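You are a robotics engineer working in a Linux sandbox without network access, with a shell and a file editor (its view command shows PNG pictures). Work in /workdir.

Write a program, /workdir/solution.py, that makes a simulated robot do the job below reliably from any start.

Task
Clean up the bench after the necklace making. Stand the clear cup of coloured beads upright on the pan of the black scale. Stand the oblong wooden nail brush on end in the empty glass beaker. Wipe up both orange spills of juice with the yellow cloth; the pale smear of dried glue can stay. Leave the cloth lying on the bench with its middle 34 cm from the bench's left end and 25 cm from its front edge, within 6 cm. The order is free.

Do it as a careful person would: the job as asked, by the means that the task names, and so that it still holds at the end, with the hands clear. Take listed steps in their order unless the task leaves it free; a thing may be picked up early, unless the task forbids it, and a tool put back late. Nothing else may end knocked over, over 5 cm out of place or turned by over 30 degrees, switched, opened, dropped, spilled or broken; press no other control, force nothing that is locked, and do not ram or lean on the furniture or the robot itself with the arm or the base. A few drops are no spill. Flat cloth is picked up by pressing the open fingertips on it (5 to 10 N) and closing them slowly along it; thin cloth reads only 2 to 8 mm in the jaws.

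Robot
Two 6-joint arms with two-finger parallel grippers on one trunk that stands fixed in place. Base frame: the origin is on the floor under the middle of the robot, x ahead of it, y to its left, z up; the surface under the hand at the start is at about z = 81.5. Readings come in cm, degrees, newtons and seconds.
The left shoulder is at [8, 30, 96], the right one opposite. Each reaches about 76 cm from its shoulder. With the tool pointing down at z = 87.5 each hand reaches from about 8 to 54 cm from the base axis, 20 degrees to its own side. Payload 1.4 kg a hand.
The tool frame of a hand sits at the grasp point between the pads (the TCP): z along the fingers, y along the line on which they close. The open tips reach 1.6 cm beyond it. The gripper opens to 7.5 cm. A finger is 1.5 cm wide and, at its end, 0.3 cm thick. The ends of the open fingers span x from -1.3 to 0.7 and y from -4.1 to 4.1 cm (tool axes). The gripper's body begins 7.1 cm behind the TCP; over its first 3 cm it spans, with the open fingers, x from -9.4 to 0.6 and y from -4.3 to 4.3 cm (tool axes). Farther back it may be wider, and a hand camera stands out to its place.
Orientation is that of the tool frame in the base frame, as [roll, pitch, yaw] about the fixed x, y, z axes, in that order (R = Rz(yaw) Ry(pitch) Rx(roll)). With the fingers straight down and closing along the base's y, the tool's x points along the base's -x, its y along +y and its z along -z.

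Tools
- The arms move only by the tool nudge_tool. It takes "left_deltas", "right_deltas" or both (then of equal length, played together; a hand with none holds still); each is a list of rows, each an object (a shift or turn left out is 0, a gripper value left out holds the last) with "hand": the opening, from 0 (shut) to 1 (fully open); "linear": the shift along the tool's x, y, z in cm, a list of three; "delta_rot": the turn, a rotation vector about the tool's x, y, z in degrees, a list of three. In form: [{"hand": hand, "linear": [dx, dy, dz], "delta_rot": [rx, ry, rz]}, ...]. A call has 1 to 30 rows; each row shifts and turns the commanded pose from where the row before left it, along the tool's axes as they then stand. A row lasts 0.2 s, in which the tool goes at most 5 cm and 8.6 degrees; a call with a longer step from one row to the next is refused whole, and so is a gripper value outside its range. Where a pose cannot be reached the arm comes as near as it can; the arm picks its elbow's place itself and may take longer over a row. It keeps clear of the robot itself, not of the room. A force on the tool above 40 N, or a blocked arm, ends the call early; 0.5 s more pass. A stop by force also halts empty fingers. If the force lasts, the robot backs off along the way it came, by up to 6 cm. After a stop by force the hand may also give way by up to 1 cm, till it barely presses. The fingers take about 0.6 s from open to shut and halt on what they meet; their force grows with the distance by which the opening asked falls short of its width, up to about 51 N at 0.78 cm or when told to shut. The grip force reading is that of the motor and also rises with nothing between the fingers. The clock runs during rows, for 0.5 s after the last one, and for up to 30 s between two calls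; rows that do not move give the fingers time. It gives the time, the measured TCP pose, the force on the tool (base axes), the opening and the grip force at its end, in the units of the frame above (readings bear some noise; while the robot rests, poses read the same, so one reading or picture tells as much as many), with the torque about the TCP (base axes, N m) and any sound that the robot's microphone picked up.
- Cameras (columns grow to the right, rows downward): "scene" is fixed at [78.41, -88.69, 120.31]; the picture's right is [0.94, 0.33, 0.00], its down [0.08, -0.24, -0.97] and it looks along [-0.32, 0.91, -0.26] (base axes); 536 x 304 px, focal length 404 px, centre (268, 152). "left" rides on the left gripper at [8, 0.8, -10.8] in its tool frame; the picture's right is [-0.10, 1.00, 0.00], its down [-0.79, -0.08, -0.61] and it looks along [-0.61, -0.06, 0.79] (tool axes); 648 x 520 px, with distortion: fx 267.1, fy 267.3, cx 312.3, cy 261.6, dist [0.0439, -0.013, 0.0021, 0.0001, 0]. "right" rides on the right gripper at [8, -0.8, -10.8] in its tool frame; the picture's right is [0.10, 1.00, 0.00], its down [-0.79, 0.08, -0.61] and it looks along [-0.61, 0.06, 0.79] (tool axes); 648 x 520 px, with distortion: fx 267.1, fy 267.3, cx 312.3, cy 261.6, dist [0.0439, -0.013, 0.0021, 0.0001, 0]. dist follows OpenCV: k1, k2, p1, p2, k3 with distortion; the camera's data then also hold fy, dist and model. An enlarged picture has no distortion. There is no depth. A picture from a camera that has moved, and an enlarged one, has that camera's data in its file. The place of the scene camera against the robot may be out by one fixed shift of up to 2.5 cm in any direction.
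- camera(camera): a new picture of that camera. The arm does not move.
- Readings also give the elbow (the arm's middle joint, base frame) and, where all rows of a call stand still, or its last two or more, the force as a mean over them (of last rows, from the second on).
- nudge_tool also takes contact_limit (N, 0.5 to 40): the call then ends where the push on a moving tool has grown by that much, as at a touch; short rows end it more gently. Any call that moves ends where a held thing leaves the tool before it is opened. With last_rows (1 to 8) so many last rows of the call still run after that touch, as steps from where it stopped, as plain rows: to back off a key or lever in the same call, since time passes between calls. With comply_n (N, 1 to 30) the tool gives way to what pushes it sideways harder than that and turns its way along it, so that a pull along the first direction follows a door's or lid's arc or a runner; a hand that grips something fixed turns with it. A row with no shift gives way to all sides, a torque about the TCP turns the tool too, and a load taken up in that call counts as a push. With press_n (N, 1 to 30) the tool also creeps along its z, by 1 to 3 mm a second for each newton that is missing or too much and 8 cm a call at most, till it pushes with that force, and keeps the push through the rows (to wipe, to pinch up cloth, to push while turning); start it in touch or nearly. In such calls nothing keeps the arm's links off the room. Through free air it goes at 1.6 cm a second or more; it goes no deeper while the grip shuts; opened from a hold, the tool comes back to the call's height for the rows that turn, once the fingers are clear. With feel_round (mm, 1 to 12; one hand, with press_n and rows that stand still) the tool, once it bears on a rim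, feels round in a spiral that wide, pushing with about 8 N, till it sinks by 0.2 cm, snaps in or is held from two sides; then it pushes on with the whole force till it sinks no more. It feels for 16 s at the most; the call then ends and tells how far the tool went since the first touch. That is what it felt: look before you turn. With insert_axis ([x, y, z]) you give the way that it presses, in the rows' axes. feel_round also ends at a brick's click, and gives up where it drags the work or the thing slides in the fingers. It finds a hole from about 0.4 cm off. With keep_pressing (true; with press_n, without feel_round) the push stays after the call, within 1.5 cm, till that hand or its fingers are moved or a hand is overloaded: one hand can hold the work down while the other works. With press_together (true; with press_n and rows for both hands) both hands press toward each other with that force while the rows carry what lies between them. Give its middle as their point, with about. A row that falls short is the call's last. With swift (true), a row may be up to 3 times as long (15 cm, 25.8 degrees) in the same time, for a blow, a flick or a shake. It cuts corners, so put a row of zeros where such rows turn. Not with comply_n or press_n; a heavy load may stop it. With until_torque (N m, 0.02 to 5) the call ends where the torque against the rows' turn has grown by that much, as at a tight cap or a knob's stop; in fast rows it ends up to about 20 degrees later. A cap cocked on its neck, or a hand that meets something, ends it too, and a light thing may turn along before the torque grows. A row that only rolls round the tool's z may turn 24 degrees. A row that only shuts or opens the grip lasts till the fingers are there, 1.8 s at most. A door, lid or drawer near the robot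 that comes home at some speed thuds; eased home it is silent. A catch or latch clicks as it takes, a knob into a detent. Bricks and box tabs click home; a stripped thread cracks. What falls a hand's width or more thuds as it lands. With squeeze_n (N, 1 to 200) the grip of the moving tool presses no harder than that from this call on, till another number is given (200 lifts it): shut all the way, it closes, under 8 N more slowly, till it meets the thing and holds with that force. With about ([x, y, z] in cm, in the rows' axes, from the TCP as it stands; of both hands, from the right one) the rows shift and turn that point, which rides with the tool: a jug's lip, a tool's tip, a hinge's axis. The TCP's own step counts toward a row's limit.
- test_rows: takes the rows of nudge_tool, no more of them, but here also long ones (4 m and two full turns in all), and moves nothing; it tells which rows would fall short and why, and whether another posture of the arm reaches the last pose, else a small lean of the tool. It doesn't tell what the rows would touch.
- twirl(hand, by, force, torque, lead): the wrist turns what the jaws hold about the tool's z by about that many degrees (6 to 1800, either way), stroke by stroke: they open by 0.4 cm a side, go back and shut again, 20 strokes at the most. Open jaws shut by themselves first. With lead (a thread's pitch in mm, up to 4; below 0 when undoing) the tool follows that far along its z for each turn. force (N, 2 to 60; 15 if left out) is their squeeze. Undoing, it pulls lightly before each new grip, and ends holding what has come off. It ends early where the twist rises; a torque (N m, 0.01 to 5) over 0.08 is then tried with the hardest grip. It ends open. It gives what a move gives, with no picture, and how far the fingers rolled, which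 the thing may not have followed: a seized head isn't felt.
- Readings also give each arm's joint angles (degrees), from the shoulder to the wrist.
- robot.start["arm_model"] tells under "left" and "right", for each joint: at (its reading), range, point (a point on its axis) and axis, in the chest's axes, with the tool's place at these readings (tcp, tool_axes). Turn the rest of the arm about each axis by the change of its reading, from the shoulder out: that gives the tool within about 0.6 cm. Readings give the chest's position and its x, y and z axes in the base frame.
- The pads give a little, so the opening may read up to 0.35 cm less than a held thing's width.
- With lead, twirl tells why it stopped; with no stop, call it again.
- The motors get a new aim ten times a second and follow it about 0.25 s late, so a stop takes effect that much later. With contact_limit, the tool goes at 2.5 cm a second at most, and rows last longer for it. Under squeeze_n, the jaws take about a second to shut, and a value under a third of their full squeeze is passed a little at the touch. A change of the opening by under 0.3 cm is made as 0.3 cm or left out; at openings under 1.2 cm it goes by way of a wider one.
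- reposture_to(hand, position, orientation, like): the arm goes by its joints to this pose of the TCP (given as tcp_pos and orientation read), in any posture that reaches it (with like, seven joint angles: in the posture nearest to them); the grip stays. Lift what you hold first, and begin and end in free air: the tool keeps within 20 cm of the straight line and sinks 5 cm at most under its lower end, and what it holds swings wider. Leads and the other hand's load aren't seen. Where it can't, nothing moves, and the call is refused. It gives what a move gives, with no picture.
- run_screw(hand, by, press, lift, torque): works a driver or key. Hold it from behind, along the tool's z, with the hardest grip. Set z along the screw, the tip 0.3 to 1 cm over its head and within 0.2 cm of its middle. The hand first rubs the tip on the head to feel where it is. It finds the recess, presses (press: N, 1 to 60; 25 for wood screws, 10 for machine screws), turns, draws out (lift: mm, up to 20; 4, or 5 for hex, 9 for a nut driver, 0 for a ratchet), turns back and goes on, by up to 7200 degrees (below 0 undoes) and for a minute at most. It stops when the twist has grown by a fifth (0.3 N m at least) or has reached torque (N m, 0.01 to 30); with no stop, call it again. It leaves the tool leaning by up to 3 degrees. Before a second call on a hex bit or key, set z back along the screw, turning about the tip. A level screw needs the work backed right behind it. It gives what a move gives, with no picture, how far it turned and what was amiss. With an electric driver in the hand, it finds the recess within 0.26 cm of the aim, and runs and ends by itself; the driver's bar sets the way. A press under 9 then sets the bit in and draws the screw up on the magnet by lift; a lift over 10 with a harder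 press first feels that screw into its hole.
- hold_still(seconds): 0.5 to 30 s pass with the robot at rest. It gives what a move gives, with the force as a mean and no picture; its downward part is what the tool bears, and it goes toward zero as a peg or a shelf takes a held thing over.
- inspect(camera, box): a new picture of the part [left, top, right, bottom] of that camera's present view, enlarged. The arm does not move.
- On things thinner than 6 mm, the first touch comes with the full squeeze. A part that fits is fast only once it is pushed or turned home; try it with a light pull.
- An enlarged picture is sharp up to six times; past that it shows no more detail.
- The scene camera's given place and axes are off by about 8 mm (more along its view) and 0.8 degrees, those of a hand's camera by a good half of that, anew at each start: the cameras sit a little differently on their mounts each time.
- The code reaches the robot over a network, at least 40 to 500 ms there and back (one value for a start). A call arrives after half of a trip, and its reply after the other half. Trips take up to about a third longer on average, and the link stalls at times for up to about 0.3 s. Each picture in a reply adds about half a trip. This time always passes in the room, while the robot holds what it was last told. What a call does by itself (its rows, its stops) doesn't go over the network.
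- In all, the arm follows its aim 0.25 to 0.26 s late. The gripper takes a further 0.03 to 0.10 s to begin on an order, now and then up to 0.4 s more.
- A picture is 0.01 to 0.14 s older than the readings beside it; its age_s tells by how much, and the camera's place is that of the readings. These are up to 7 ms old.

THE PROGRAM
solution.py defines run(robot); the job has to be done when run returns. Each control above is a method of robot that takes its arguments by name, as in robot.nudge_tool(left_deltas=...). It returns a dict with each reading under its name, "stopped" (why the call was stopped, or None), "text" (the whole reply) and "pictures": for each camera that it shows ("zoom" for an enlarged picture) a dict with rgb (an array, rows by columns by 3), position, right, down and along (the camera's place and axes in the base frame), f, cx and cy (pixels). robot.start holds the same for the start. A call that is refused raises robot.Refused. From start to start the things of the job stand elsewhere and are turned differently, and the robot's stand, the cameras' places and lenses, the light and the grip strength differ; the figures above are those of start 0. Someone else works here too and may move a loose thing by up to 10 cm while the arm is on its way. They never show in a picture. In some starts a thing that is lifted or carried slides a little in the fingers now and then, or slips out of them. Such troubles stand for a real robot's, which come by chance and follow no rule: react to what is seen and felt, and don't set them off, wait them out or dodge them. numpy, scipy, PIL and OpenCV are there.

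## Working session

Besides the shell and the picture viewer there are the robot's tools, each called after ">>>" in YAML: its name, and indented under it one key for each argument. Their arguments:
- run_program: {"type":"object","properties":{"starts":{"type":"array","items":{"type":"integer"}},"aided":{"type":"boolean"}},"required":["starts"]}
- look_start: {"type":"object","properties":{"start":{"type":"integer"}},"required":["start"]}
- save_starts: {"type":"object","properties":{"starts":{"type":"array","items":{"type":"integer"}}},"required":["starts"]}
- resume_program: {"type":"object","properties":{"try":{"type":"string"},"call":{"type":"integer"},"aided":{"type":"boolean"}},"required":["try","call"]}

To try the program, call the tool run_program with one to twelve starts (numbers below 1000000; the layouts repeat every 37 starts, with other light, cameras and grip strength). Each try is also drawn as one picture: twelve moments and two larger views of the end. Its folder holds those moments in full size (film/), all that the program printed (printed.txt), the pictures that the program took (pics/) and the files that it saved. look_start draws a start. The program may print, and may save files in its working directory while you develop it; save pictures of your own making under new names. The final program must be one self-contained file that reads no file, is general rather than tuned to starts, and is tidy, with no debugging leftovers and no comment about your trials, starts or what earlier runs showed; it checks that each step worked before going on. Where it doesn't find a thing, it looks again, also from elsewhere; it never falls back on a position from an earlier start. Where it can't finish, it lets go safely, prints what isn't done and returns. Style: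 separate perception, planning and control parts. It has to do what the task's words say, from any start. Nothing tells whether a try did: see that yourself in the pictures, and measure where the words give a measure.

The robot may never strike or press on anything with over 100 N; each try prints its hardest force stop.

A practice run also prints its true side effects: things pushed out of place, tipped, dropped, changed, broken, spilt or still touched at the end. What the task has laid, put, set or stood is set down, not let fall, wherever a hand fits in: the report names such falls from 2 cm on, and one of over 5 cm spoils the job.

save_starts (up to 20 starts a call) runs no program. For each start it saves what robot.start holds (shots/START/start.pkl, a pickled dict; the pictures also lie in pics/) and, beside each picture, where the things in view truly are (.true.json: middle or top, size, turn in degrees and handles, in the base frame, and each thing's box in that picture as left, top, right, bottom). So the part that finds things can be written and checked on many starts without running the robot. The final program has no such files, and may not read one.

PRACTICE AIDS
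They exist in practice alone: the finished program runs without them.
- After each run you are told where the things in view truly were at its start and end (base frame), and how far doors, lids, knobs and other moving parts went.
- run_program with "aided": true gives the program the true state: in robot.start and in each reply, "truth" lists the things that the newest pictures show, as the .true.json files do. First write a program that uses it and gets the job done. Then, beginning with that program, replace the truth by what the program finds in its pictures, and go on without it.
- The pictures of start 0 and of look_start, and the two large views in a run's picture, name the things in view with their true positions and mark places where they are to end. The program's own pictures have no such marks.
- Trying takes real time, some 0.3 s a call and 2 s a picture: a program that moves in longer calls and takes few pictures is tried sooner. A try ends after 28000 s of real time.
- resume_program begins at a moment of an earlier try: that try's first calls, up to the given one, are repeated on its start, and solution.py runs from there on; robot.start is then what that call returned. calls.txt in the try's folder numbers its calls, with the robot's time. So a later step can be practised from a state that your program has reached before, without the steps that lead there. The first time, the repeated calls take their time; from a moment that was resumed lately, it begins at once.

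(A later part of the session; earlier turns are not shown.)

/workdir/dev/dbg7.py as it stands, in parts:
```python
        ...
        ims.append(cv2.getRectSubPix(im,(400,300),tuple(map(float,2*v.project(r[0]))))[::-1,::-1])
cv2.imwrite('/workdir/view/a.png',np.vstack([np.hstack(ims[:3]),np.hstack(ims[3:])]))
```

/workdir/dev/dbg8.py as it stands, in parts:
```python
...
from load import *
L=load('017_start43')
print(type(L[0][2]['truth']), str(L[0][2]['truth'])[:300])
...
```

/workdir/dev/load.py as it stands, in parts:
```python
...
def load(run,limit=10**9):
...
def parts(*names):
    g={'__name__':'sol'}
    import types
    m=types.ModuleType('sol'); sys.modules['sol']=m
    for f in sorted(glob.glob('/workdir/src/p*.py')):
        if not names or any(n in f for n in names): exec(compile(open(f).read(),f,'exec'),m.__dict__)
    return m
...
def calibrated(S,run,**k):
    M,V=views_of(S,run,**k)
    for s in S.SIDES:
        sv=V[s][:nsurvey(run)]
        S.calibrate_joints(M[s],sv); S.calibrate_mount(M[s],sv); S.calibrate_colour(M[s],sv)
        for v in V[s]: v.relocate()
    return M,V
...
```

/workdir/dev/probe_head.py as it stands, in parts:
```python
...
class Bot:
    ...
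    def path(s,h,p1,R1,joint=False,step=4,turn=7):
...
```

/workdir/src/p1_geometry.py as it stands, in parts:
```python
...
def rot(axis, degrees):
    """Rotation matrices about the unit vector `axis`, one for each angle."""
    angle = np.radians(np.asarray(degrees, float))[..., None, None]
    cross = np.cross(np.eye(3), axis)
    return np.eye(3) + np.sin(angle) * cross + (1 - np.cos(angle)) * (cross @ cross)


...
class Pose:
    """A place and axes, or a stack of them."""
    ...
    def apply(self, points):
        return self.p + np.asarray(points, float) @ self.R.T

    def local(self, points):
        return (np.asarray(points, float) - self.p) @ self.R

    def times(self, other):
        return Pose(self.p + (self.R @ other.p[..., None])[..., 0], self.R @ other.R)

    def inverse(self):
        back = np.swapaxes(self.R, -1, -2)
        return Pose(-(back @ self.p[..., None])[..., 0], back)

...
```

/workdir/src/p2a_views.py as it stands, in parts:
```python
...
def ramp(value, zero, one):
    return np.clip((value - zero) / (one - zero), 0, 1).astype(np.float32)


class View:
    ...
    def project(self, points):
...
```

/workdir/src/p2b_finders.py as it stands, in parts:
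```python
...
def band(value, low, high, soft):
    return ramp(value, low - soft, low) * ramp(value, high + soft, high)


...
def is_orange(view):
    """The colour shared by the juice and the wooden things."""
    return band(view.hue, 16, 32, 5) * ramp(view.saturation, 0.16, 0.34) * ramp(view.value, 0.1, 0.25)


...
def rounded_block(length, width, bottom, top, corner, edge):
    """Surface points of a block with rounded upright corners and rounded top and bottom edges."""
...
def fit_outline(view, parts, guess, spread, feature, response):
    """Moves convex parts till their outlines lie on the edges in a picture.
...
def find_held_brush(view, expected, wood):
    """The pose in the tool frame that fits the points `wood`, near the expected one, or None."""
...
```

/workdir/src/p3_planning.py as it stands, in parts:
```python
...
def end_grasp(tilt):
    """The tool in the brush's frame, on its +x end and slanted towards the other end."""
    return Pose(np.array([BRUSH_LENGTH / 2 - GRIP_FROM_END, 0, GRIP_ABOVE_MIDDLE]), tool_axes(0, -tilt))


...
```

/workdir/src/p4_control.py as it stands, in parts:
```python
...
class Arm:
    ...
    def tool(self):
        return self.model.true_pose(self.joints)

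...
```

```bash
cd /workdir; cat > dev/heldset.py <<'EOF'
"""collects the pictures with a held brush (end grasp) from aided runs"""
import sys,warnings; sys.path.insert(0,'/workdir/dev'); warnings.simplefilter('ignore')
from load import *
def collect(S,run):
    L=load(run); M,V=calibrated(S,run); out=[]
    for v in sorted(V['left']+V['right'],key=lambda v:v.call):
        T={t['name']:t for t in L[v.call][2].get('truth',[])}
        v.truth=T
        if 3<v.opening<3.7 and 'nail brush' in T:
            t=T['nail brush']; c=np.array(t['centre'])
            if np.linalg.norm(v.tool.local(c))>2.5:
                down=v.tool.R@[np.cos(.5),0,np.sin(.5)]
                cands=[S.rot(S.Z,t['yaw']+a)@S.rot(S.Y,b*t['tilt'])@S.X for a in (0,180) for b in (1,-1)]
                d=max([x for x in cands if t['tilt']<4 or x[2]<0],key=lambda x:x@down-(x[2]>0)*.5); dl=v.tool.R.T@d
                v.true_pitch=np.degrees(np.arctan2(dl[2],dl[0])); v.true_c=c; v.true_d=d; out.append(v)
    return out
if __name__=='__main__':
    S=parts(); S.print=lambda *a:None
    for run in sys.argv[1:]:
        exp=None
        for v in collect(S,run):
            if exp is None: exp=S.end_grasp(float(v.true_pitch)).inverse()
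            h=S.find_held_brush(v,exp,S.BRUSH_WOOD)
            if h is None: print(v.call,None); continue
            exp=h; e=v.tool.times(h)
            print(run[4:],v.side[0],v.call,'tilt %3.0f'%np.degrees(np.arccos(-v.tool.R[2,2])),'pitch true %.1f est %.1f'%(v.true_pitch,np.degrees(np.arctan2(-h.R[2,0],-h.R[0,0]))),'est-true',e.p-v.true_c,'tcp in brush',h.inverse().p, v.model.offset[3].round(1))
EOF
python dev/heldset.py $(cd runs; ls -d 017_*)
```

```text
start43 l 63 tilt  25 pitch true 25.3 est 35.0 est-true [-0.02  0.57  0.23] tcp in brush [ 3.45  0.05 -0.06] 3.4
start43 l 65 tilt  26 pitch true 27.8 est 34.4 est-true [0.03 0.54 0.21] tcp in brush [ 3.45 -0.05  0.08] 3.4
start43 l 68 tilt  41 pitch true 23.9 est 30.7 est-true [0.91 0.02 0.48] tcp in brush [3.48 0.01 0.51] 3.4
start43 l 72 tilt  60 pitch true 23.8 est 33.3 est-true [ 0.96 -0.13  0.6 ] tcp in brush [3.66 0.04 0.35] 3.4
start43 l 75 tilt  60 pitch true 23.8 est 32.2 est-true [ 1.08 -0.02  0.56] tcp in brush [3.64 0.02 0.39] 3.4
start43 l 77 tilt  59 pitch true 24.5 est 28.3 est-true [ 1.02 -0.16  0.55] tcp in brush [3.52 0.02 0.7 ] 3.4
start44 l 76 tilt  25 pitch true 25.0 est 32.2 est-true [-0.07 -0.08  0.3 ] tcp in brush [3.52 0.02 0.07] -2.2
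start44 l 78 tilt  25 pitch true 27.1 est 31.0 est-true [ 0.01 -0.05  0.25] tcp in brush [ 3.52 -0.01  0.29] -2.2
start44 l 81 tilt  44 pitch true 23.6 est 29.7 est-true [ 0.4  -0.16  0.84] tcp in brush [ 3.56 -0.01  0.45] -2.2
start44 l 84 tilt  61 pitch true 23.5 est 32.2 est-true [ 0.36 -0.19  0.91] tcp in brush [ 3.59 -0.    0.32] -2.2
start44 l 87 tilt  60 pitch true 23.6 est 31.5 est-true [ 0.34 -0.3   0.83] tcp in brush [ 3.64 -0.04  0.36] -2.2
start44 l 89 tilt  60 pitch true 23.7 est 29.2 est-true [ 0.33 -0.29  0.84] tcp in brush [ 3.59 -0.02  0.45] -2.2
start45 l 77 tilt  25 pitch true 24.8 est 33.7 est-true [-0.12 -0.18  0.13] tcp in brush [3.78 0.11 0.03] -0.8
start45 l 79 tilt  25 pitch true 25.7 est 32.6 est-true [-0.19 -0.19 -0.01] tcp in brush [3.8  0.05 0.26] -0.8
start45 l 82 tilt  46 pitch true 23.9 est 31.4 est-true [ 0.33 -0.13  0.65] tcp in brush [3.82 0.07 0.48] -0.8
start45 l 85 tilt  60 pitch true 24.6 est 31.3 est-true [ 0.1  -0.36  0.94] tcp in brush [3.91 0.1  0.56] -0.8
start45 l 88 tilt  61 pitch true 23.9 est 30.4 est-true [ 0.17 -0.32  0.83] tcp in brush [3.86 0.   0.53] -0.8
start45 l 90 tilt  60 pitch true 24.5 est 30.1 est-true [ 0.08 -0.34  0.81] tcp in brush [ 3.78 -0.04  0.54] -0.8
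start46 l 63 tilt  25 pitch true 25.2 est 31.8 est-true [ 0.13 -0.14  0.21] tcp in brush [ 3.44 -0.06 -0.04] 0.8
start46 l 65 tilt  25 pitch true 26.1 est 31.0 est-true [ 0.14 -0.06  0.11] tcp in brush [ 3.46 -0.09  0.16] 0.8
start46 l 68 tilt  43 pitch true 29.2 est 33.3 est-true [ 0.32 -0.26  0.7 ] tcp in brush [ 3.53 -0.09  0.4 ] 0.8
start46 l 72 tilt  57 pitch true 29.0 est 35.3 est-true [ 0.4  -0.18  0.96] tcp in brush [ 3.5  -0.1   0.21] 0.8
start46 l 75 tilt  57 pitch true 28.2 est 37.0 est-true [ 0.3  -0.3   0.75] tcp in brush [ 3.72 -0.03  0.09] 0.8
start46 l 77 tilt  57 pitch true 28.4 est 33.8 est-true [ 0.32 -0.35  0.85] tcp in brush [ 3.57 -0.11  0.27] 0.8
start50 l 62 tilt  25 pitch true 25.3 est 34.0 est-true [-0.12  0.06  0.12] tcp in brush [ 3.38 -0.06  0.18] 1.8
start50 l 64 tilt  26 pitch true 26.7 est 34.6 est-true [-0.12 -0.08  0.05] tcp in brush [3.45 0.   0.27] 1.8
start50 l 67 tilt  42 pitch true 24.1 est 32.6 est-true [ 0.04 -0.47  0.9 ] tcp in brush [3.49 0.04 0.52] 1.8
start50 l 70 tilt  56 pitch true 23.9 est 32.2 est-true [-0.06 -0.55  1.38] tcp in brush [3.54 0.07 0.58] 1.8
start50 l 73 tilt  57 pitch true 23.5 est 31.9 est-true [-0.15 -0.52  1.35] tcp in brush [ 3.52 -0.02  0.54] 1.8
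start50 l 76 tilt  57 pitch true 23.5 est 29.4 est-true [-0.07 -0.61  1.35] tcp in brush [3.5  0.04 0.61] 1.8
start51 l 78 tilt  25 pitch true 25.1 est 32.6 est-true [0.21 0.39 0.23] tcp in brush [ 3.65 -0.05  0.07] -0.9
start51 l 80 tilt  25 pitch true 26.9 est 32.9 est-true [0.3  0.42 0.22] tcp in brush [ 3.68 -0.02  0.18] -0.9
start51 l 83 tilt  44 pitch true 24.5 est 31.3 est-true [1.19 0.68 0.47] tcp in brush [ 3.69 -0.04  0.31] -0.9
start51 l 86 tilt  59 pitch true 24.9 est 30.2 est-true [1.19 0.38 0.72] tcp in brush [3.77 0.02 0.54] -0.9
start51 l 89 tilt  59 pitch true 24.8 est 30.1 est-true [1.42 0.47 0.57] tcp in brush [ 3.68 -0.03  0.5 ] -0.9
start51 l 91 tilt  59 pitch true 24.6 est 29.0 est-true [1.29 0.34 0.54] tcp in brush [ 3.72 -0.08  0.52] -0.9
```

```bash
cd /workdir; cat > dev/dbg9.py <<'EOF'
from heldset import *
S=parts(); S.print=lambda *a:None
ims=[]
for run,cs in (('017_start43',(63,72)),('017_start45',(77,85)),('017_start51',(86,))):
    for v in collect(S,run):
        if v.call in cs:
            exp=S.end_grasp(float(v.true_pitch)).inverse()
            held=lambda x: S.Pose(exp.p+x[:3],exp.R)
            r=S.fit_outline(v,lambda x:[v.tool.apply(held(x).apply(S.BRUSH_WOOD))],np.zeros(3),np.ones(3),S.is_orange,S.falling_edge)
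            print(run,v.call,held(r[0]).inverse().p,r[1:])
            px=v.project(v.tool.apply(held(r[0]).apply(S.BRUSH_WOOD))); c=px.mean(0)
            def crop(im):
                im=cv2.resize(im,None,fx=2.4,fy=2.4,interpolation=cv2.INTER_CUBIC)
                cv2.polylines(im,[(cv2.convexHull((px*2.4+.7).astype(np.float32))*8).astype(np.int32)],True,(0,255,0),1,cv2.LINE_AA,3)
                return cv2.getRectSubPix(im,(290,640),tuple(map(float,c*2.4)))[::-1,::-1]
            ims.append(np.vstack([crop((255*(v.rgb[...,::-1]/255)**.7).astype(np.uint8)),crop(np.repeat((S.is_orange(v)*255).astype(np.uint8)[...,None],3,2))]))
cv2.imwrite('/workdir/view/a.png',np.hstack(ims))
EOF
cd dev; python dbg9.py
```

```text
017_start43 63 [3.34 0.01 0.74] (np.float32(0.81666666), 0.75)
017_start43 72 [ 3.49 -0.02  1.13] (np.float32(0.8333333), 0.75)
017_start45 77 [3.69 0.2  0.8 ] (np.float32(0.852459), 0.7625)
017_start45 85 [3.8  0.18 1.16] (np.float32(0.93442625), 0.7625)
017_start51 86 [ 3.68 -0.06  1.  ] (np.float32(0.9032258), 0.775)
```

View /workdir/view/a.png

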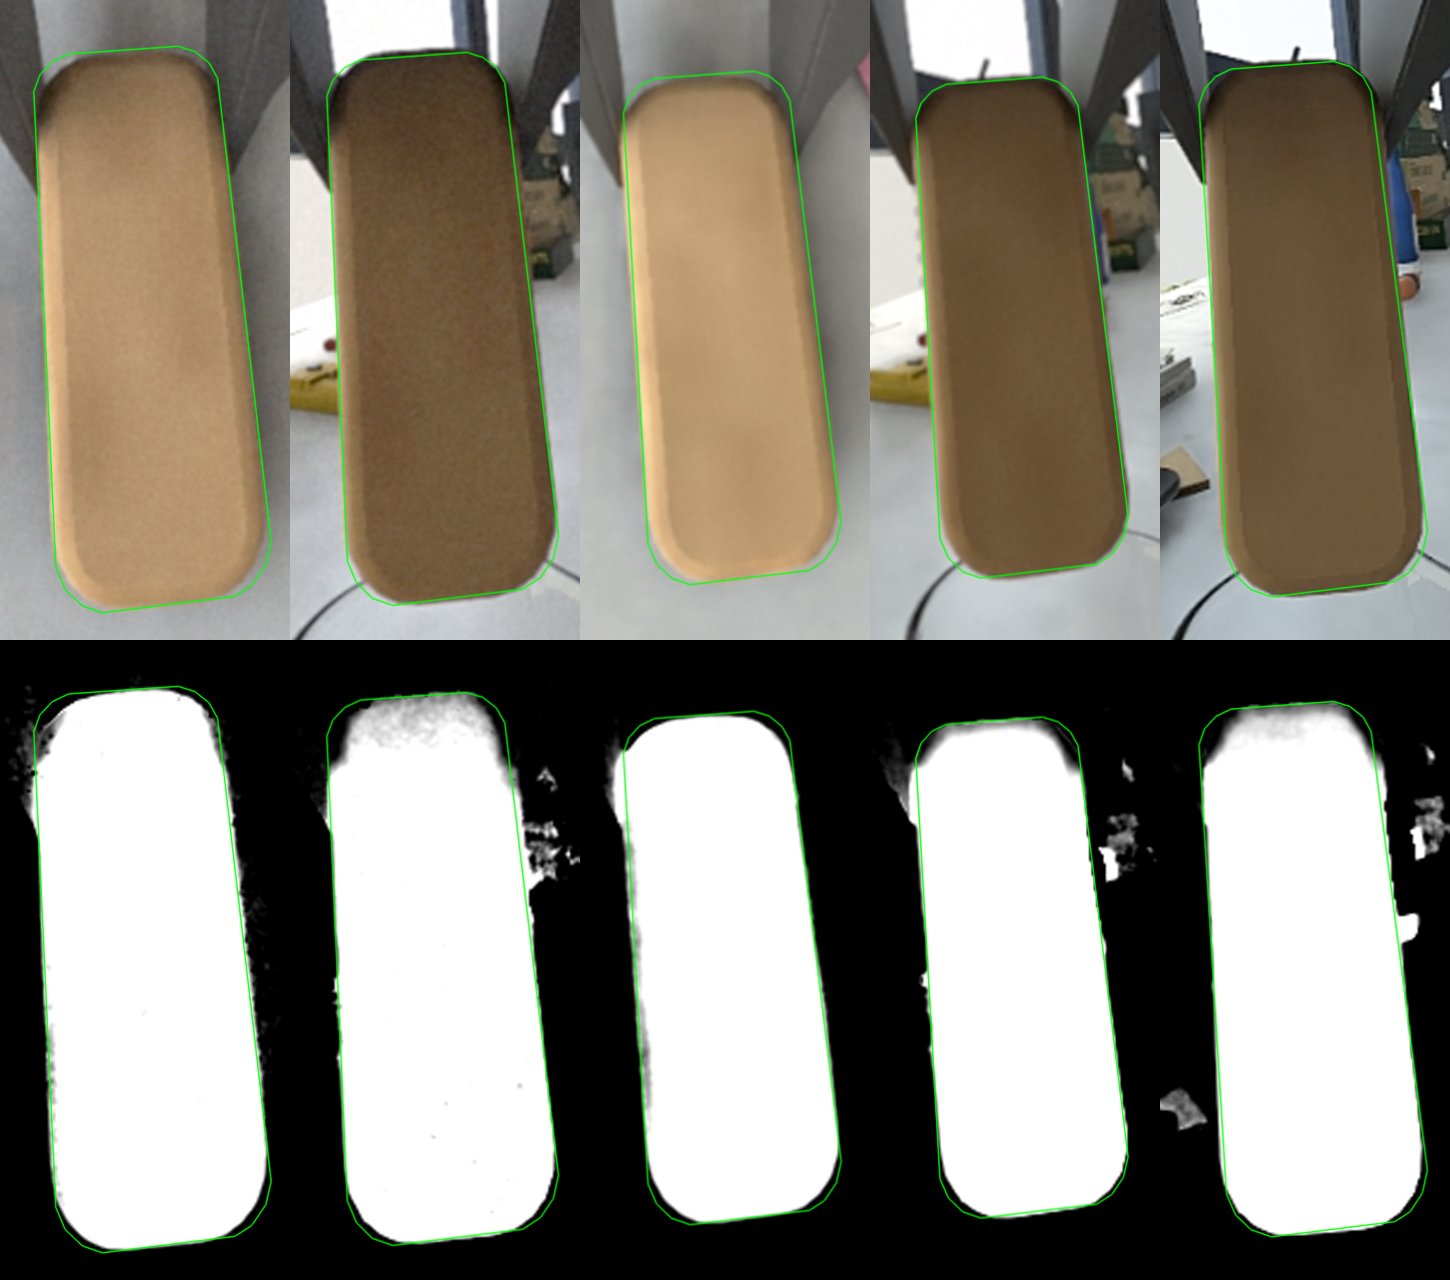

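```bash
cd /workdir/dev; cat > dbg10.py <<'EOF'
from heldset import *
S=parts(); S.print=lambda *a:None; R=S.Rotation
sets=[collect(S,os.path.basename(r)) for r in sorted(glob.glob('/workdir/runs/017_*'))]
def strict(v): return S.band(v.hue,16,32,5)*S.ramp(v.saturation,0.25,0.45)*S.ramp(v.value,0.08,0.2)
for fname,feat in (('orange',S.is_orange),('strict',strict)):
 for corner,edge in ((.9,.4),(1.15,.4),(1.3,.4),(1.3,.3),(1.45,.4)):
  W=S.rounded_block(9.5,3.6,-.2,1.7,corner,edge); E=[]
  for vs in sets:
    g=S.end_grasp(25.)
    for v in vs:
        def held(x): return S.Pose(g.p+x[:3],g.R@R.from_rotvec(x[3:],degrees=True).as_matrix()).inverse()
        r=S.fit_outline(v,lambda x:[v.tool.apply(held(x).apply(W))],np.zeros(6),np.array([.5,.1,.5,.7,5,.7]),feat,S.falling_edge); h=held(r[0])
        low=v.tool.times(h).apply([-4.75,0,0])-(v.true_c+4.75*v.true_d)
        E.append([np.degrees(np.arctan2(-h.R[2,0],-h.R[0,0]))-v.true_pitch,*h.inverse().p[[0,2]],r[1],v.tool.R[2,2]>-.6])
  E=np.array(E); print(fname,corner,edge,'level',E[E[:,-1]==0].mean(0)[:-1],E[E[:,-1]==0].std(0)[:-2],'hanging',E[E[:,-1]==1].mean(0)[:-1],E[E[:,-1]==1].std(0)[:-2])
EOF
python dbg10.py
```

```text
orange 0.9 0.4 level [4.88 3.55 0.42 0.91] [1.83 0.13 0.25] hanging [4.38 3.62 0.66 0.92] [1.86 0.13 0.13]
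orange 1.15 0.4 level [1.91 3.51 0.61 0.98] [2.02 0.15 0.23] hanging [2.12 3.59 0.78 0.96] [1.89 0.12 0.13]
orange 1.3 0.4 level [-0.23  3.48  0.72  0.99] [1.71 0.14 0.17] hanging [0.07 3.56 0.89 0.97] [1.6  0.12 0.11]
orange 1.3 0.3 level [0.27 3.49 0.77 0.99] [2.46 0.15 0.24] hanging [0.45 3.56 0.95 0.97] [1.85 0.12 0.13]
orange 1.45 0.4 level [-1.44  3.47  0.73  0.99] [1.59 0.14 0.19] hanging [-0.79  3.55  0.88  0.97] [1.85 0.12 0.1 ]
strict 0.9 0.4 level [3.51 3.57 0.68 0.94] [1.52 0.13 0.18] hanging [4.18 3.64 0.77 0.94] [1.69 0.12 0.11]
strict 1.15 0.4 level [1.73 3.54 0.76 0.99] [1.21 0.13 0.18] hanging [2.2  3.61 0.88 0.97] [1.56 0.12 0.11]
strict 1.3 0.4 level [0.02 3.52 0.84 0.99] [1.21 0.13 0.16] hanging [0.54 3.58 0.94 0.97] [1.5  0.12 0.11]
strict 1.3 0.3 level [0.3  3.52 0.91 0.99] [1.27 0.13 0.17] hanging [0.82 3.59 1.02 0.97] [1.54 0.12 0.12]
strict 1.45 0.4 level [-0.76  3.51  0.83  0.99] [1.37 0.14 0.18] hanging [-0.02  3.57  0.92  0.97] [1.77 0.12 0.09]
```

```bash
cd /workdir && wc -l src/* && cat dev/build.sh && cat src/p1_geometry.py src/p2a_views.py
```

```text
  206 src/p1_geometry.py
  189 src/p2a_views.py
  390 src/p2b_finders.py
  484 src/p3_planning.py
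  168 src/p4_control.py
  386 src/p5_job.py
 1823 total
#!/bin/bash
cd /workdir; cat src/p*.py > solution.py
for f in "$@"; do [ "$f" = dev ] && cat dev/rec.py >> solution.py || cat "$f" >> solution.py; done
python -m py_compile solution.py && wc -l solution.py
"""Clears the bench: cup onto the scale, brush into the beaker, spills wiped, cloth laid down.

Lengths are in cm and angles in degrees, in the robot's base frame unless said otherwise.
"""
import heapq
from collections import Counter
from dataclasses import dataclass

import cv2
import numpy as np
from scipy.optimize import least_squares
from scipy.spatial import cKDTree
from scipy.spatial.transform import Rotation

# ======================================================================================
# The job, the sizes of its things, and the robot's geometry
# ======================================================================================

BENCH_Z = 81.5
CLOTH_FROM_LEFT, CLOTH_FROM_FRONT = 34.0, 25.0

CUP_HEIGHT, CUP_RIM_RADIUS, CUP_FOOT_RADIUS, BEAD_LEVEL = 8.5, 3.7, 2.7, 2.8
BEAKER_HEIGHT, BEAKER_RADIUS = 9.5, 3.5
BRUSH_LENGTH, BRUSH_WIDTH, BRUSH_HEIGHT, BRUSH_BLOCK = 9.5, 3.6, 3.4, 1.9
SCALE_LENGTH, SCALE_WIDTH, SCALE_HEIGHT, PAN_WIDTH, PAN_OFFSET = 22.0, 17.0, 1.8, 14.0, 1.8
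STAMP_FOOT, STAMP_KNOB_RADIUS, STAMP_HEIGHT = (6.2, 3.2, 2.0), 1.7, 7.8

SIDES = ("left", "right")
FULL_OPENING = 7.5
X, Y, Z = np.eye(3)


class Trouble(Exception):
    """A step did not work; the caller may recover and try again."""


def rot(axis, degrees):
    """Rotation matrices about the unit vector `axis`, one for each angle."""
    angle = np.radians(np.asarray(degrees, float))[..., None, None]
    cross = np.cross(np.eye(3), axis)
    return np.eye(3) + np.sin(angle) * cross + (1 - np.cos(angle)) * (cross @ cross)


def heading(degrees):
    """The level unit vector with this compass angle."""
    return rot(Z, degrees) @ X


def bearing(vector):
    return np.degrees(np.arctan2(vector[..., 1], vector[..., 0]))


def unit(vectors):
    return vectors / np.linalg.norm(vectors, axis=-1, keepdims=True)


def at_height(point, z):
    return np.array([point[0], point[1], z])


def level_distance(a, b):
    return np.linalg.norm(np.asarray(a)[..., :2] - np.asarray(b)[..., :2], axis=-1)


def tool_axes(yaw, tilt):
    """Fingers down, then swung by `tilt` towards the heading `yaw`, away from the camera."""
    return rot(Z, yaw) @ rot(Y, 180 - np.asarray(tilt, float))


@dataclass
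class Pose:
    """A place and axes, or a stack of them."""

    p: np.ndarray
    R: np.ndarray

    def apply(self, points):
        return self.p + np.asarray(points, float) @ self.R.T

    def local(self, points):
        return (np.asarray(points, float) - self.p) @ self.R

    def times(self, other):
        return Pose(self.p + (self.R @ other.p[..., None])[..., 0], self.R @ other.R)

    def inverse(self):
        back = np.swapaxes(self.R, -1, -2)
        return Pose(-(back @ self.p[..., None])[..., 0], back)

    def __getitem__(self, index):
        stack = np.broadcast_shapes(self.p.shape[:-1], self.R.shape[:-2])
        return Pose(np.broadcast_to(self.p, (*stack, 3))[index],
                    np.broadcast_to(self.R, (*stack, 3, 3))[index])

    def shifted(self, vector):
        return Pose(self.p + vector, self.R)

    def backed(self, distance):
        return self.shifted(-distance * self.R[..., 2])

    def turn_to(self, other):
        """The turn to the other pose, as a rotation vector in this pose's axes."""
        return Rotation.from_matrix(self.R.T @ other.R).as_rotvec(degrees=True)

    def line_to(self, other, step, turn):
        """Evenly spaced poses after this one, up to the other."""
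        twist = self.turn_to(other)
        count = int(np.ceil(max(np.linalg.norm(other.p - self.p) / step,
                                np.linalg.norm(twist) / turn, 1)))
        return [Pose(self.p + t * (other.p - self.p),
                     self.R @ Rotation.from_rotvec(t * twist, degrees=True).as_matrix())
                for t in np.arange(1, count + 1) / count]


class ArmModel:
    """Kinematics and calibration of one arm.

    Joints are base swing, shoulder, elbow, wrist pitch, wrist yaw and roll, as the motors read
    them. The true joints differ by offsets, which leave the TCP in place at the starting posture.
    """

    SHOULDER, UPPER_ARM, FOREARM, ELBOW_BEND, WRIST = 2.0, 26.4, 25.22, 13.76, 7.39
    WRIST_TO_TCP = np.array([4.4, 0.0, 16.65])
    LEAST_ELBOW = 26.0

    def __init__(self, side, start):
        model = start["arm_model"][side]
        self.side, self.sign = side, 1.0 if side == "left" else -1.0
        self.base = at_height(model["point"][0], model["point"][1][2]) + start["chest position"]
        self.low, self.high = np.delete(np.array(model["range"]), 2, axis=0).T
        self.low[2] = self.LEAST_ELBOW
        self.first_joints = np.delete(start[side + "_joint angles"], 2)
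        self.offset, self.drift = np.zeros(6), np.zeros(3)
        self.camera_shift = np.zeros(3)   # true camera place minus the given one, in tool axes
        self.grey = np.full(3, 170.0)     # how this hand's camera shows the bare bench

    def set_offset(self, offset):
        self.offset = offset
        at_wrist = offset * [0, 0, 0, 1, 0.7, 1]
        self.drift = (self.read_pose(self.first_joints).p
                      - self.read_pose(self.first_joints + at_wrist).p)

    def chain(self, q):
        """Elbow, wrist pitch joint, wrist centre, TCP and tool axes of the ideal arm."""
        q = np.asarray(q, float)
        plane = rot(Z, -self.sign * q[..., 0])
        pitch = q[..., 1] + q[..., 2] + q[..., 3]

        def link(length, angle):
            return length * (plane @ rot(Y, angle))[..., 2]

        elbow = self.base + link(self.SHOULDER, 90) + link(self.UPPER_ARM, q[..., 1])
        joint = elbow + link(self.FOREARM, q[..., 1] + q[..., 2] - self.ELBOW_BEND)
        wrist = joint + link(self.WRIST, pitch)
        axes = (plane @ rot(Y, pitch) @ rot(X, -self.sign * (q[..., 4] - 90))
                @ rot(Z, -self.sign * q[..., 5]))
        return elbow, joint, wrist, wrist + axes @ self.WRIST_TO_TCP, axes

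    def read_pose(self, q):
        """The tool's pose as the robot reads it and takes it in commands."""
        return Pose(*self.chain(q)[3:])

    def true_pose(self, q):
        return self.read_pose(q + self.offset).shifted(self.drift)

    def joints_for(self, pose):
        """Joint readings that truly give a pose, or each of a stack; NaN where out of reach."""
        wrist = pose.p - self.drift - pose.R @ self.WRIST_TO_TCP - self.base
        swing = bearing(wrist)
        axes = rot(Z, -swing) @ pose.R
        pitch = np.degrees(np.arctan2(axes[..., 0, 2], axes[..., 2, 2])) % 360
        side = np.degrees(np.arcsin(np.clip(-axes[..., 1, 2], -1, 1)))
        roll = bearing((rot(X, -side) @ rot(Y, -pitch) @ axes)[..., 0])
        out = (np.hypot(wrist[..., 0], wrist[..., 1]) - self.SHOULDER
               - self.WRIST * np.sin(np.radians(pitch)))
        up = wrist[..., 2] - self.WRIST * np.cos(np.radians(pitch))
        cosine = ((out ** 2 + up ** 2 - self.UPPER_ARM ** 2 - self.FOREARM ** 2)
                  / (2 * self.UPPER_ARM * self.FOREARM))
        bend = np.arccos(np.where(np.abs(cosine) < 1, cosine, np.nan))
        shoulder = np.degrees(np.arctan2(out, up) - np.arctan2(
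            self.FOREARM * np.sin(bend), self.UPPER_ARM + self.FOREARM * np.cos(bend)))
        elbow = np.degrees(bend) + self.ELBOW_BEND
        return np.stack([-self.sign * swing, shoulder, elbow, pitch - shoulder - elbow,
                         90 - self.sign * side, -self.sign * roll], axis=-1) - self.offset

    def slack(self, q):
        """Degrees left to the nearest joint limit; negative where there is no such posture."""
        return np.nan_to_num(np.minimum(q - self.low, self.high - q).min(axis=-1), nan=-99)


def finger_corners(opening):
    """Corner points of each finger in the tool frame, shape (2, n, 3)."""
    outline = [(0.6, 1.6, 0.3), (-0.8, 1.6, 0.3), (0.6, -1.0, 0.9), (-3.9, -2.0, 1.2),
               (0.6, -4.8, 2.4), (-6.5, -3.7, 1.8), (-9.6, -4.8, 2.4), (0.6, -7.3, 2.4),
               (-9.6, -6.5, 2.4)]
    return np.array([[(x, side * (opening / 2 + out), z) for x, z, thick in outline
                      for out in (0, thick)] for side in (-1, 1)])


def box_corners(low, high):
    return np.array([(x, y, z) for x in (low[0], high[0]) for y in (low[1], high[1])
                     for z in (low[2], high[2])], float)


GRIPPER_BODY = box_corners((-9.4, -4.3, -9.9), (0.7, 4.3, -5.6))



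# ======================================================================================
# Perception: pictures and where they were taken from
# ======================================================================================

def sample(image, pixels):
    """Bilinear values of an image at pixel positions (..., 2)."""
    flat = np.asarray(pixels, np.float32).reshape(-1, 2)
    padded = np.resize(flat, (len(flat) // 1000 + 1, 1000, 2))
    values = cv2.remap(image, padded, None, cv2.INTER_LINEAR).reshape(-1, *image.shape[2:])
    return values[:len(flat)].reshape(*pixels.shape[:-1], *image.shape[2:])


def disc(radius):
    return cv2.getStructuringElement(cv2.MORPH_ELLIPSE, (2 * int(radius) + 1,) * 2)


def ramp(value, zero, one):
    return np.clip((value - zero) / (one - zero), 0, 1).astype(np.float32)


class View:
    """One picture of a hand camera. Its place follows the present calibration of its arm."""

    def __init__(self, picture, model, joints, opening):
        self.model, self.joints, self.opening = model, joints, opening
        self.rgb = picture["rgb"]
        self.hand = [*finger_corners(opening), GRIPPER_BODY]
        self.matrix = np.array([[picture["f"], 0, picture["cx"]],
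                                [0, picture.get("fy", picture["f"]), picture["cy"]], [0, 0, 1]])
        self.distortion = np.array(picture.get("dist", np.zeros(5)), float)
        axes = Rotation.from_matrix(np.transpose([picture[k] for k in ("right", "down", "along")]))
        self.mount = model.read_pose(joints).inverse().times(
            Pose(np.array(picture["position"]), axes.as_matrix()))
        self.relocate()
        self.lines = self.straight_edges()

    def relocate(self):
        self.tool = self.model.true_pose(self.joints)
        self.camera = self.tool.times(self.mount.shifted(self.model.camera_shift))
        self.free = 1 - self.silhouette([self.tool.apply(part) for part in self.hand], 5)
        self.balanced = (self.rgb / self.model.grey).astype(np.float32)
        self.hue, self.saturation, self.value = cv2.split(
            cv2.cvtColor(cv2.GaussianBlur(self.balanced, (0, 0), 0.7), cv2.COLOR_RGB2HSV))

    def hide(self, points):
        """Leaves a convex thing out of all later searches in this picture."""
        self.free = self.free * (1 - self.silhouette([points], 6))

    def sees(self, points):
        return sample(self.free, self.project(points))

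    def project(self, points):
        local = self.camera.local(points)
        depth = np.maximum(local[..., 2], 1e-3)
        x, y = np.clip(local[..., 0] / depth, -9, 9), np.clip(local[..., 1] / depth, -9, 9)
        r2 = np.minimum(x * x + y * y, 3.5)
        k1, k2, p1, p2, k3 = self.distortion
        gain = 1 + r2 * (k1 + r2 * (k2 + r2 * k3))
        return np.stack([x * gain + 2 * p1 * x * y + p2 * (r2 + 2 * x * x),
                         y * gain + 2 * p2 * x * y + p1 * (r2 + 2 * y * y)],
                        axis=-1) * np.diag(self.matrix)[:2] + self.matrix[:2, 2]

    def rays(self, pixels):
        """Unit lines of sight in the camera's axes."""
        flat = cv2.undistortPoints(np.reshape(pixels, (-1, 1, 2)).astype(float),
                                   self.matrix, self.distortion)
        return unit(np.insert(flat, 2, 1, axis=-1)).reshape(*np.shape(pixels)[:-1], 3)

    def onto(self, pixels, z):
        """Where the lines of sight meet the height z; NaN where they do not."""
        rays = self.rays(pixels) @ self.camera.R.T
        fall = np.where(rays[..., 2:] < -0.05, rays[..., 2:], np.nan)
        return self.camera.p + rays * (z - self.camera.p[2]) / fall

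    def silhouette(self, parts, margin):
        """Mask of convex parts, each given by its corners, widened by `margin` pixels."""
        mask = np.zeros(self.rgb.shape[:2], np.uint8)
        for corners in parts:
            if self.camera.local(corners)[:, 2].min() > 0.5:
                cv2.fillConvexPoly(mask, cv2.convexHull(self.project(corners).astype(np.int32)), 1)
        return cv2.dilate(mask, disc(margin)).astype(np.float32)

    def straight_edges(self):
        """End pixels of the long straight edges, without those of the hand and the cloth."""
        grey = (255 * (cv2.cvtColor(self.rgb, cv2.COLOR_RGB2GRAY) / 255) ** 0.7).astype(np.uint8)
        found = cv2.createLineSegmentDetector().detect(grey)[0]
        ends = np.zeros((0, 2, 2)) if found is None else found.reshape(-1, 2, 2).astype(float)
        yellow = cv2.inRange(cv2.cvtColor(self.rgb, cv2.COLOR_RGB2HSV), (17, 140, 50), (29, 255, 255))
        usable = cv2.erode(self.free, disc(10)) * (cv2.dilate(yellow, disc(3)) == 0)
        along = np.linspace(ends[:, 0], ends[:, 1], 7, axis=1)
        return ends[(np.linalg.norm(ends[:, 0] - ends[:, 1], axis=1) > 18)
                    & (sample(usable, along).mean(axis=1) > 0.7)]


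def calibrate_joints(model, views):
    """Finds an arm's joint offsets: the room's edges must run along the base frame's axes."""
    owner = np.concatenate([np.full(len(view.lines), i) for i, view in enumerate(views)])
    rays = np.concatenate([view.rays(view.lines) @ view.mount.R.T for view in views])
    length = np.concatenate([np.linalg.norm(np.diff(view.lines, axis=1)[:, 0], axis=1)
                             for view in views])
    normals, middles = unit(np.cross(rays[:, 0], rays[:, 1])), unit(rays.sum(axis=1))
    joints = np.array([view.joints for view in views])
    noise = np.radians(0.3) + 0.5 / length
    spread = np.array([1.0, 3.0, 1.5, 3.5])

    def misfit(guess):
        axes = model.read_pose(joints + np.insert(guess, 1, [0, 0])).R[owner]
        slant = np.einsum("nij,nj->ni", axes, normals)
        aside = np.sqrt(np.maximum(1 - np.einsum("nij,nj->ni", axes, middles) ** 2, 0.04))
        return np.abs(slant / aside).min(axis=1)

    def residuals(guess, width):
        error = misfit(guess) / (noise + np.radians(width))
        return np.append(2 * np.sqrt(1 - np.exp(-error ** 2 / 4) + 1e-9), guess / spread)

    grid = [np.array([0, pitch, 0, roll], float)
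            for pitch in np.arange(-7.5, 8, 1.5) for roll in np.arange(-9, 10, 1.5)]
    guess = min(grid, key=lambda g: np.sum(residuals(g, 1.2) ** 2))
    for width in (1.0, 0.4, 0.0):
        guess = least_squares(residuals, guess, args=(width,), max_nfev=30).x
    model.set_offset(np.insert(guess, 1, [0, 0]))
    for view in views:
        view.relocate()


def calibrate_mount(model, views):
    """Finds where the camera sits on the open hand, from the fingertips in its pictures."""
    brightest = np.max([cv2.GaussianBlur(view.rgb.max(axis=2), (3, 3), 0) for view in views], axis=0)
    view = views[-1]
    tips = np.array([(0.5, side * (view.opening / 2 + 0.2), 1.57) for side in (-1, 1)])
    seen = []
    for column, row in view.project(view.tool.apply(tips)).astype(int):
        patch = brightest[row - 30:row + 45, column - 35:column + 35]
        dark = patch < (np.percentile(patch, 3) + np.median(patch[:10])) / 2
        _, labels, stats, _ = cv2.connectedComponentsWithStats(dark.astype(np.uint8))
        if len(stats) < 2:
            return
        rows, columns = np.nonzero(labels == 1 + stats[1:, cv2.CC_STAT_AREA].argmax())
        end = rows <= rows.min() + 1
        seen.append((columns[end].mean() + column - 35, rows.min() - 0.5 + row - 30))

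    def residuals(shift):
        error = view.project(view.tool.apply(tips + model.camera_shift - shift)) - seen
        return np.append(error / 0.7, shift / 0.4)

    fit = least_squares(residuals, np.zeros(3))
    if np.abs(fit.fun).max() < 5:
        model.camera_shift = fit.x
    for view in views:
        view.relocate()


def calibrate_colour(model, views):
    """Takes the bare bench top as the camera's neutral grey."""
    spots = Grid((24, -60), (60, 60), 1.0).points(BENCH_Z)
    colours = np.concatenate([sample(view.rgb, view.project(spots))[view.sees(spots) > 0.5]
                              for view in views]).astype(float)
    colours = colours[(colours.min(axis=1) > 0.78 * colours.max(axis=1)) & (colours[:, 1] > 70)]
    model.grey = np.median(colours, axis=0)
    for view in views:
        view.relocate()


class Grid:
    """A top view of a rectangle of the bench; rows run along x and columns along y."""

    def __init__(self, low, high, cell):
        self.low, self.cell = np.array(low[:2], float), cell
        self.shape = tuple(np.ceil((np.array(high[:2]) - self.low) / cell).astype(int))

    @classmethod
    def around(cls, point, reach, cell):
        return cls(point[:2] - reach, point[:2] + reach, cell)

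    def place(self, cells, z):
        return np.insert(self.low + np.asarray(cells) * self.cell, 2, z, axis=-1)

    def points(self, z):
        return self.place(np.moveaxis(np.indices(self.shape), 0, -1), z)

    def read(self, image, points):
        return sample(image, ((points[..., :2] - self.low) / self.cell)[..., ::-1])

    def offsets(self, reach):
        """Level offsets of the cells of a square kernel from its middle."""
        count = int(reach / self.cell) + 1
        return (np.moveaxis(np.indices((2 * count + 1,) * 2), 0, -1) - count) * self.cell
```

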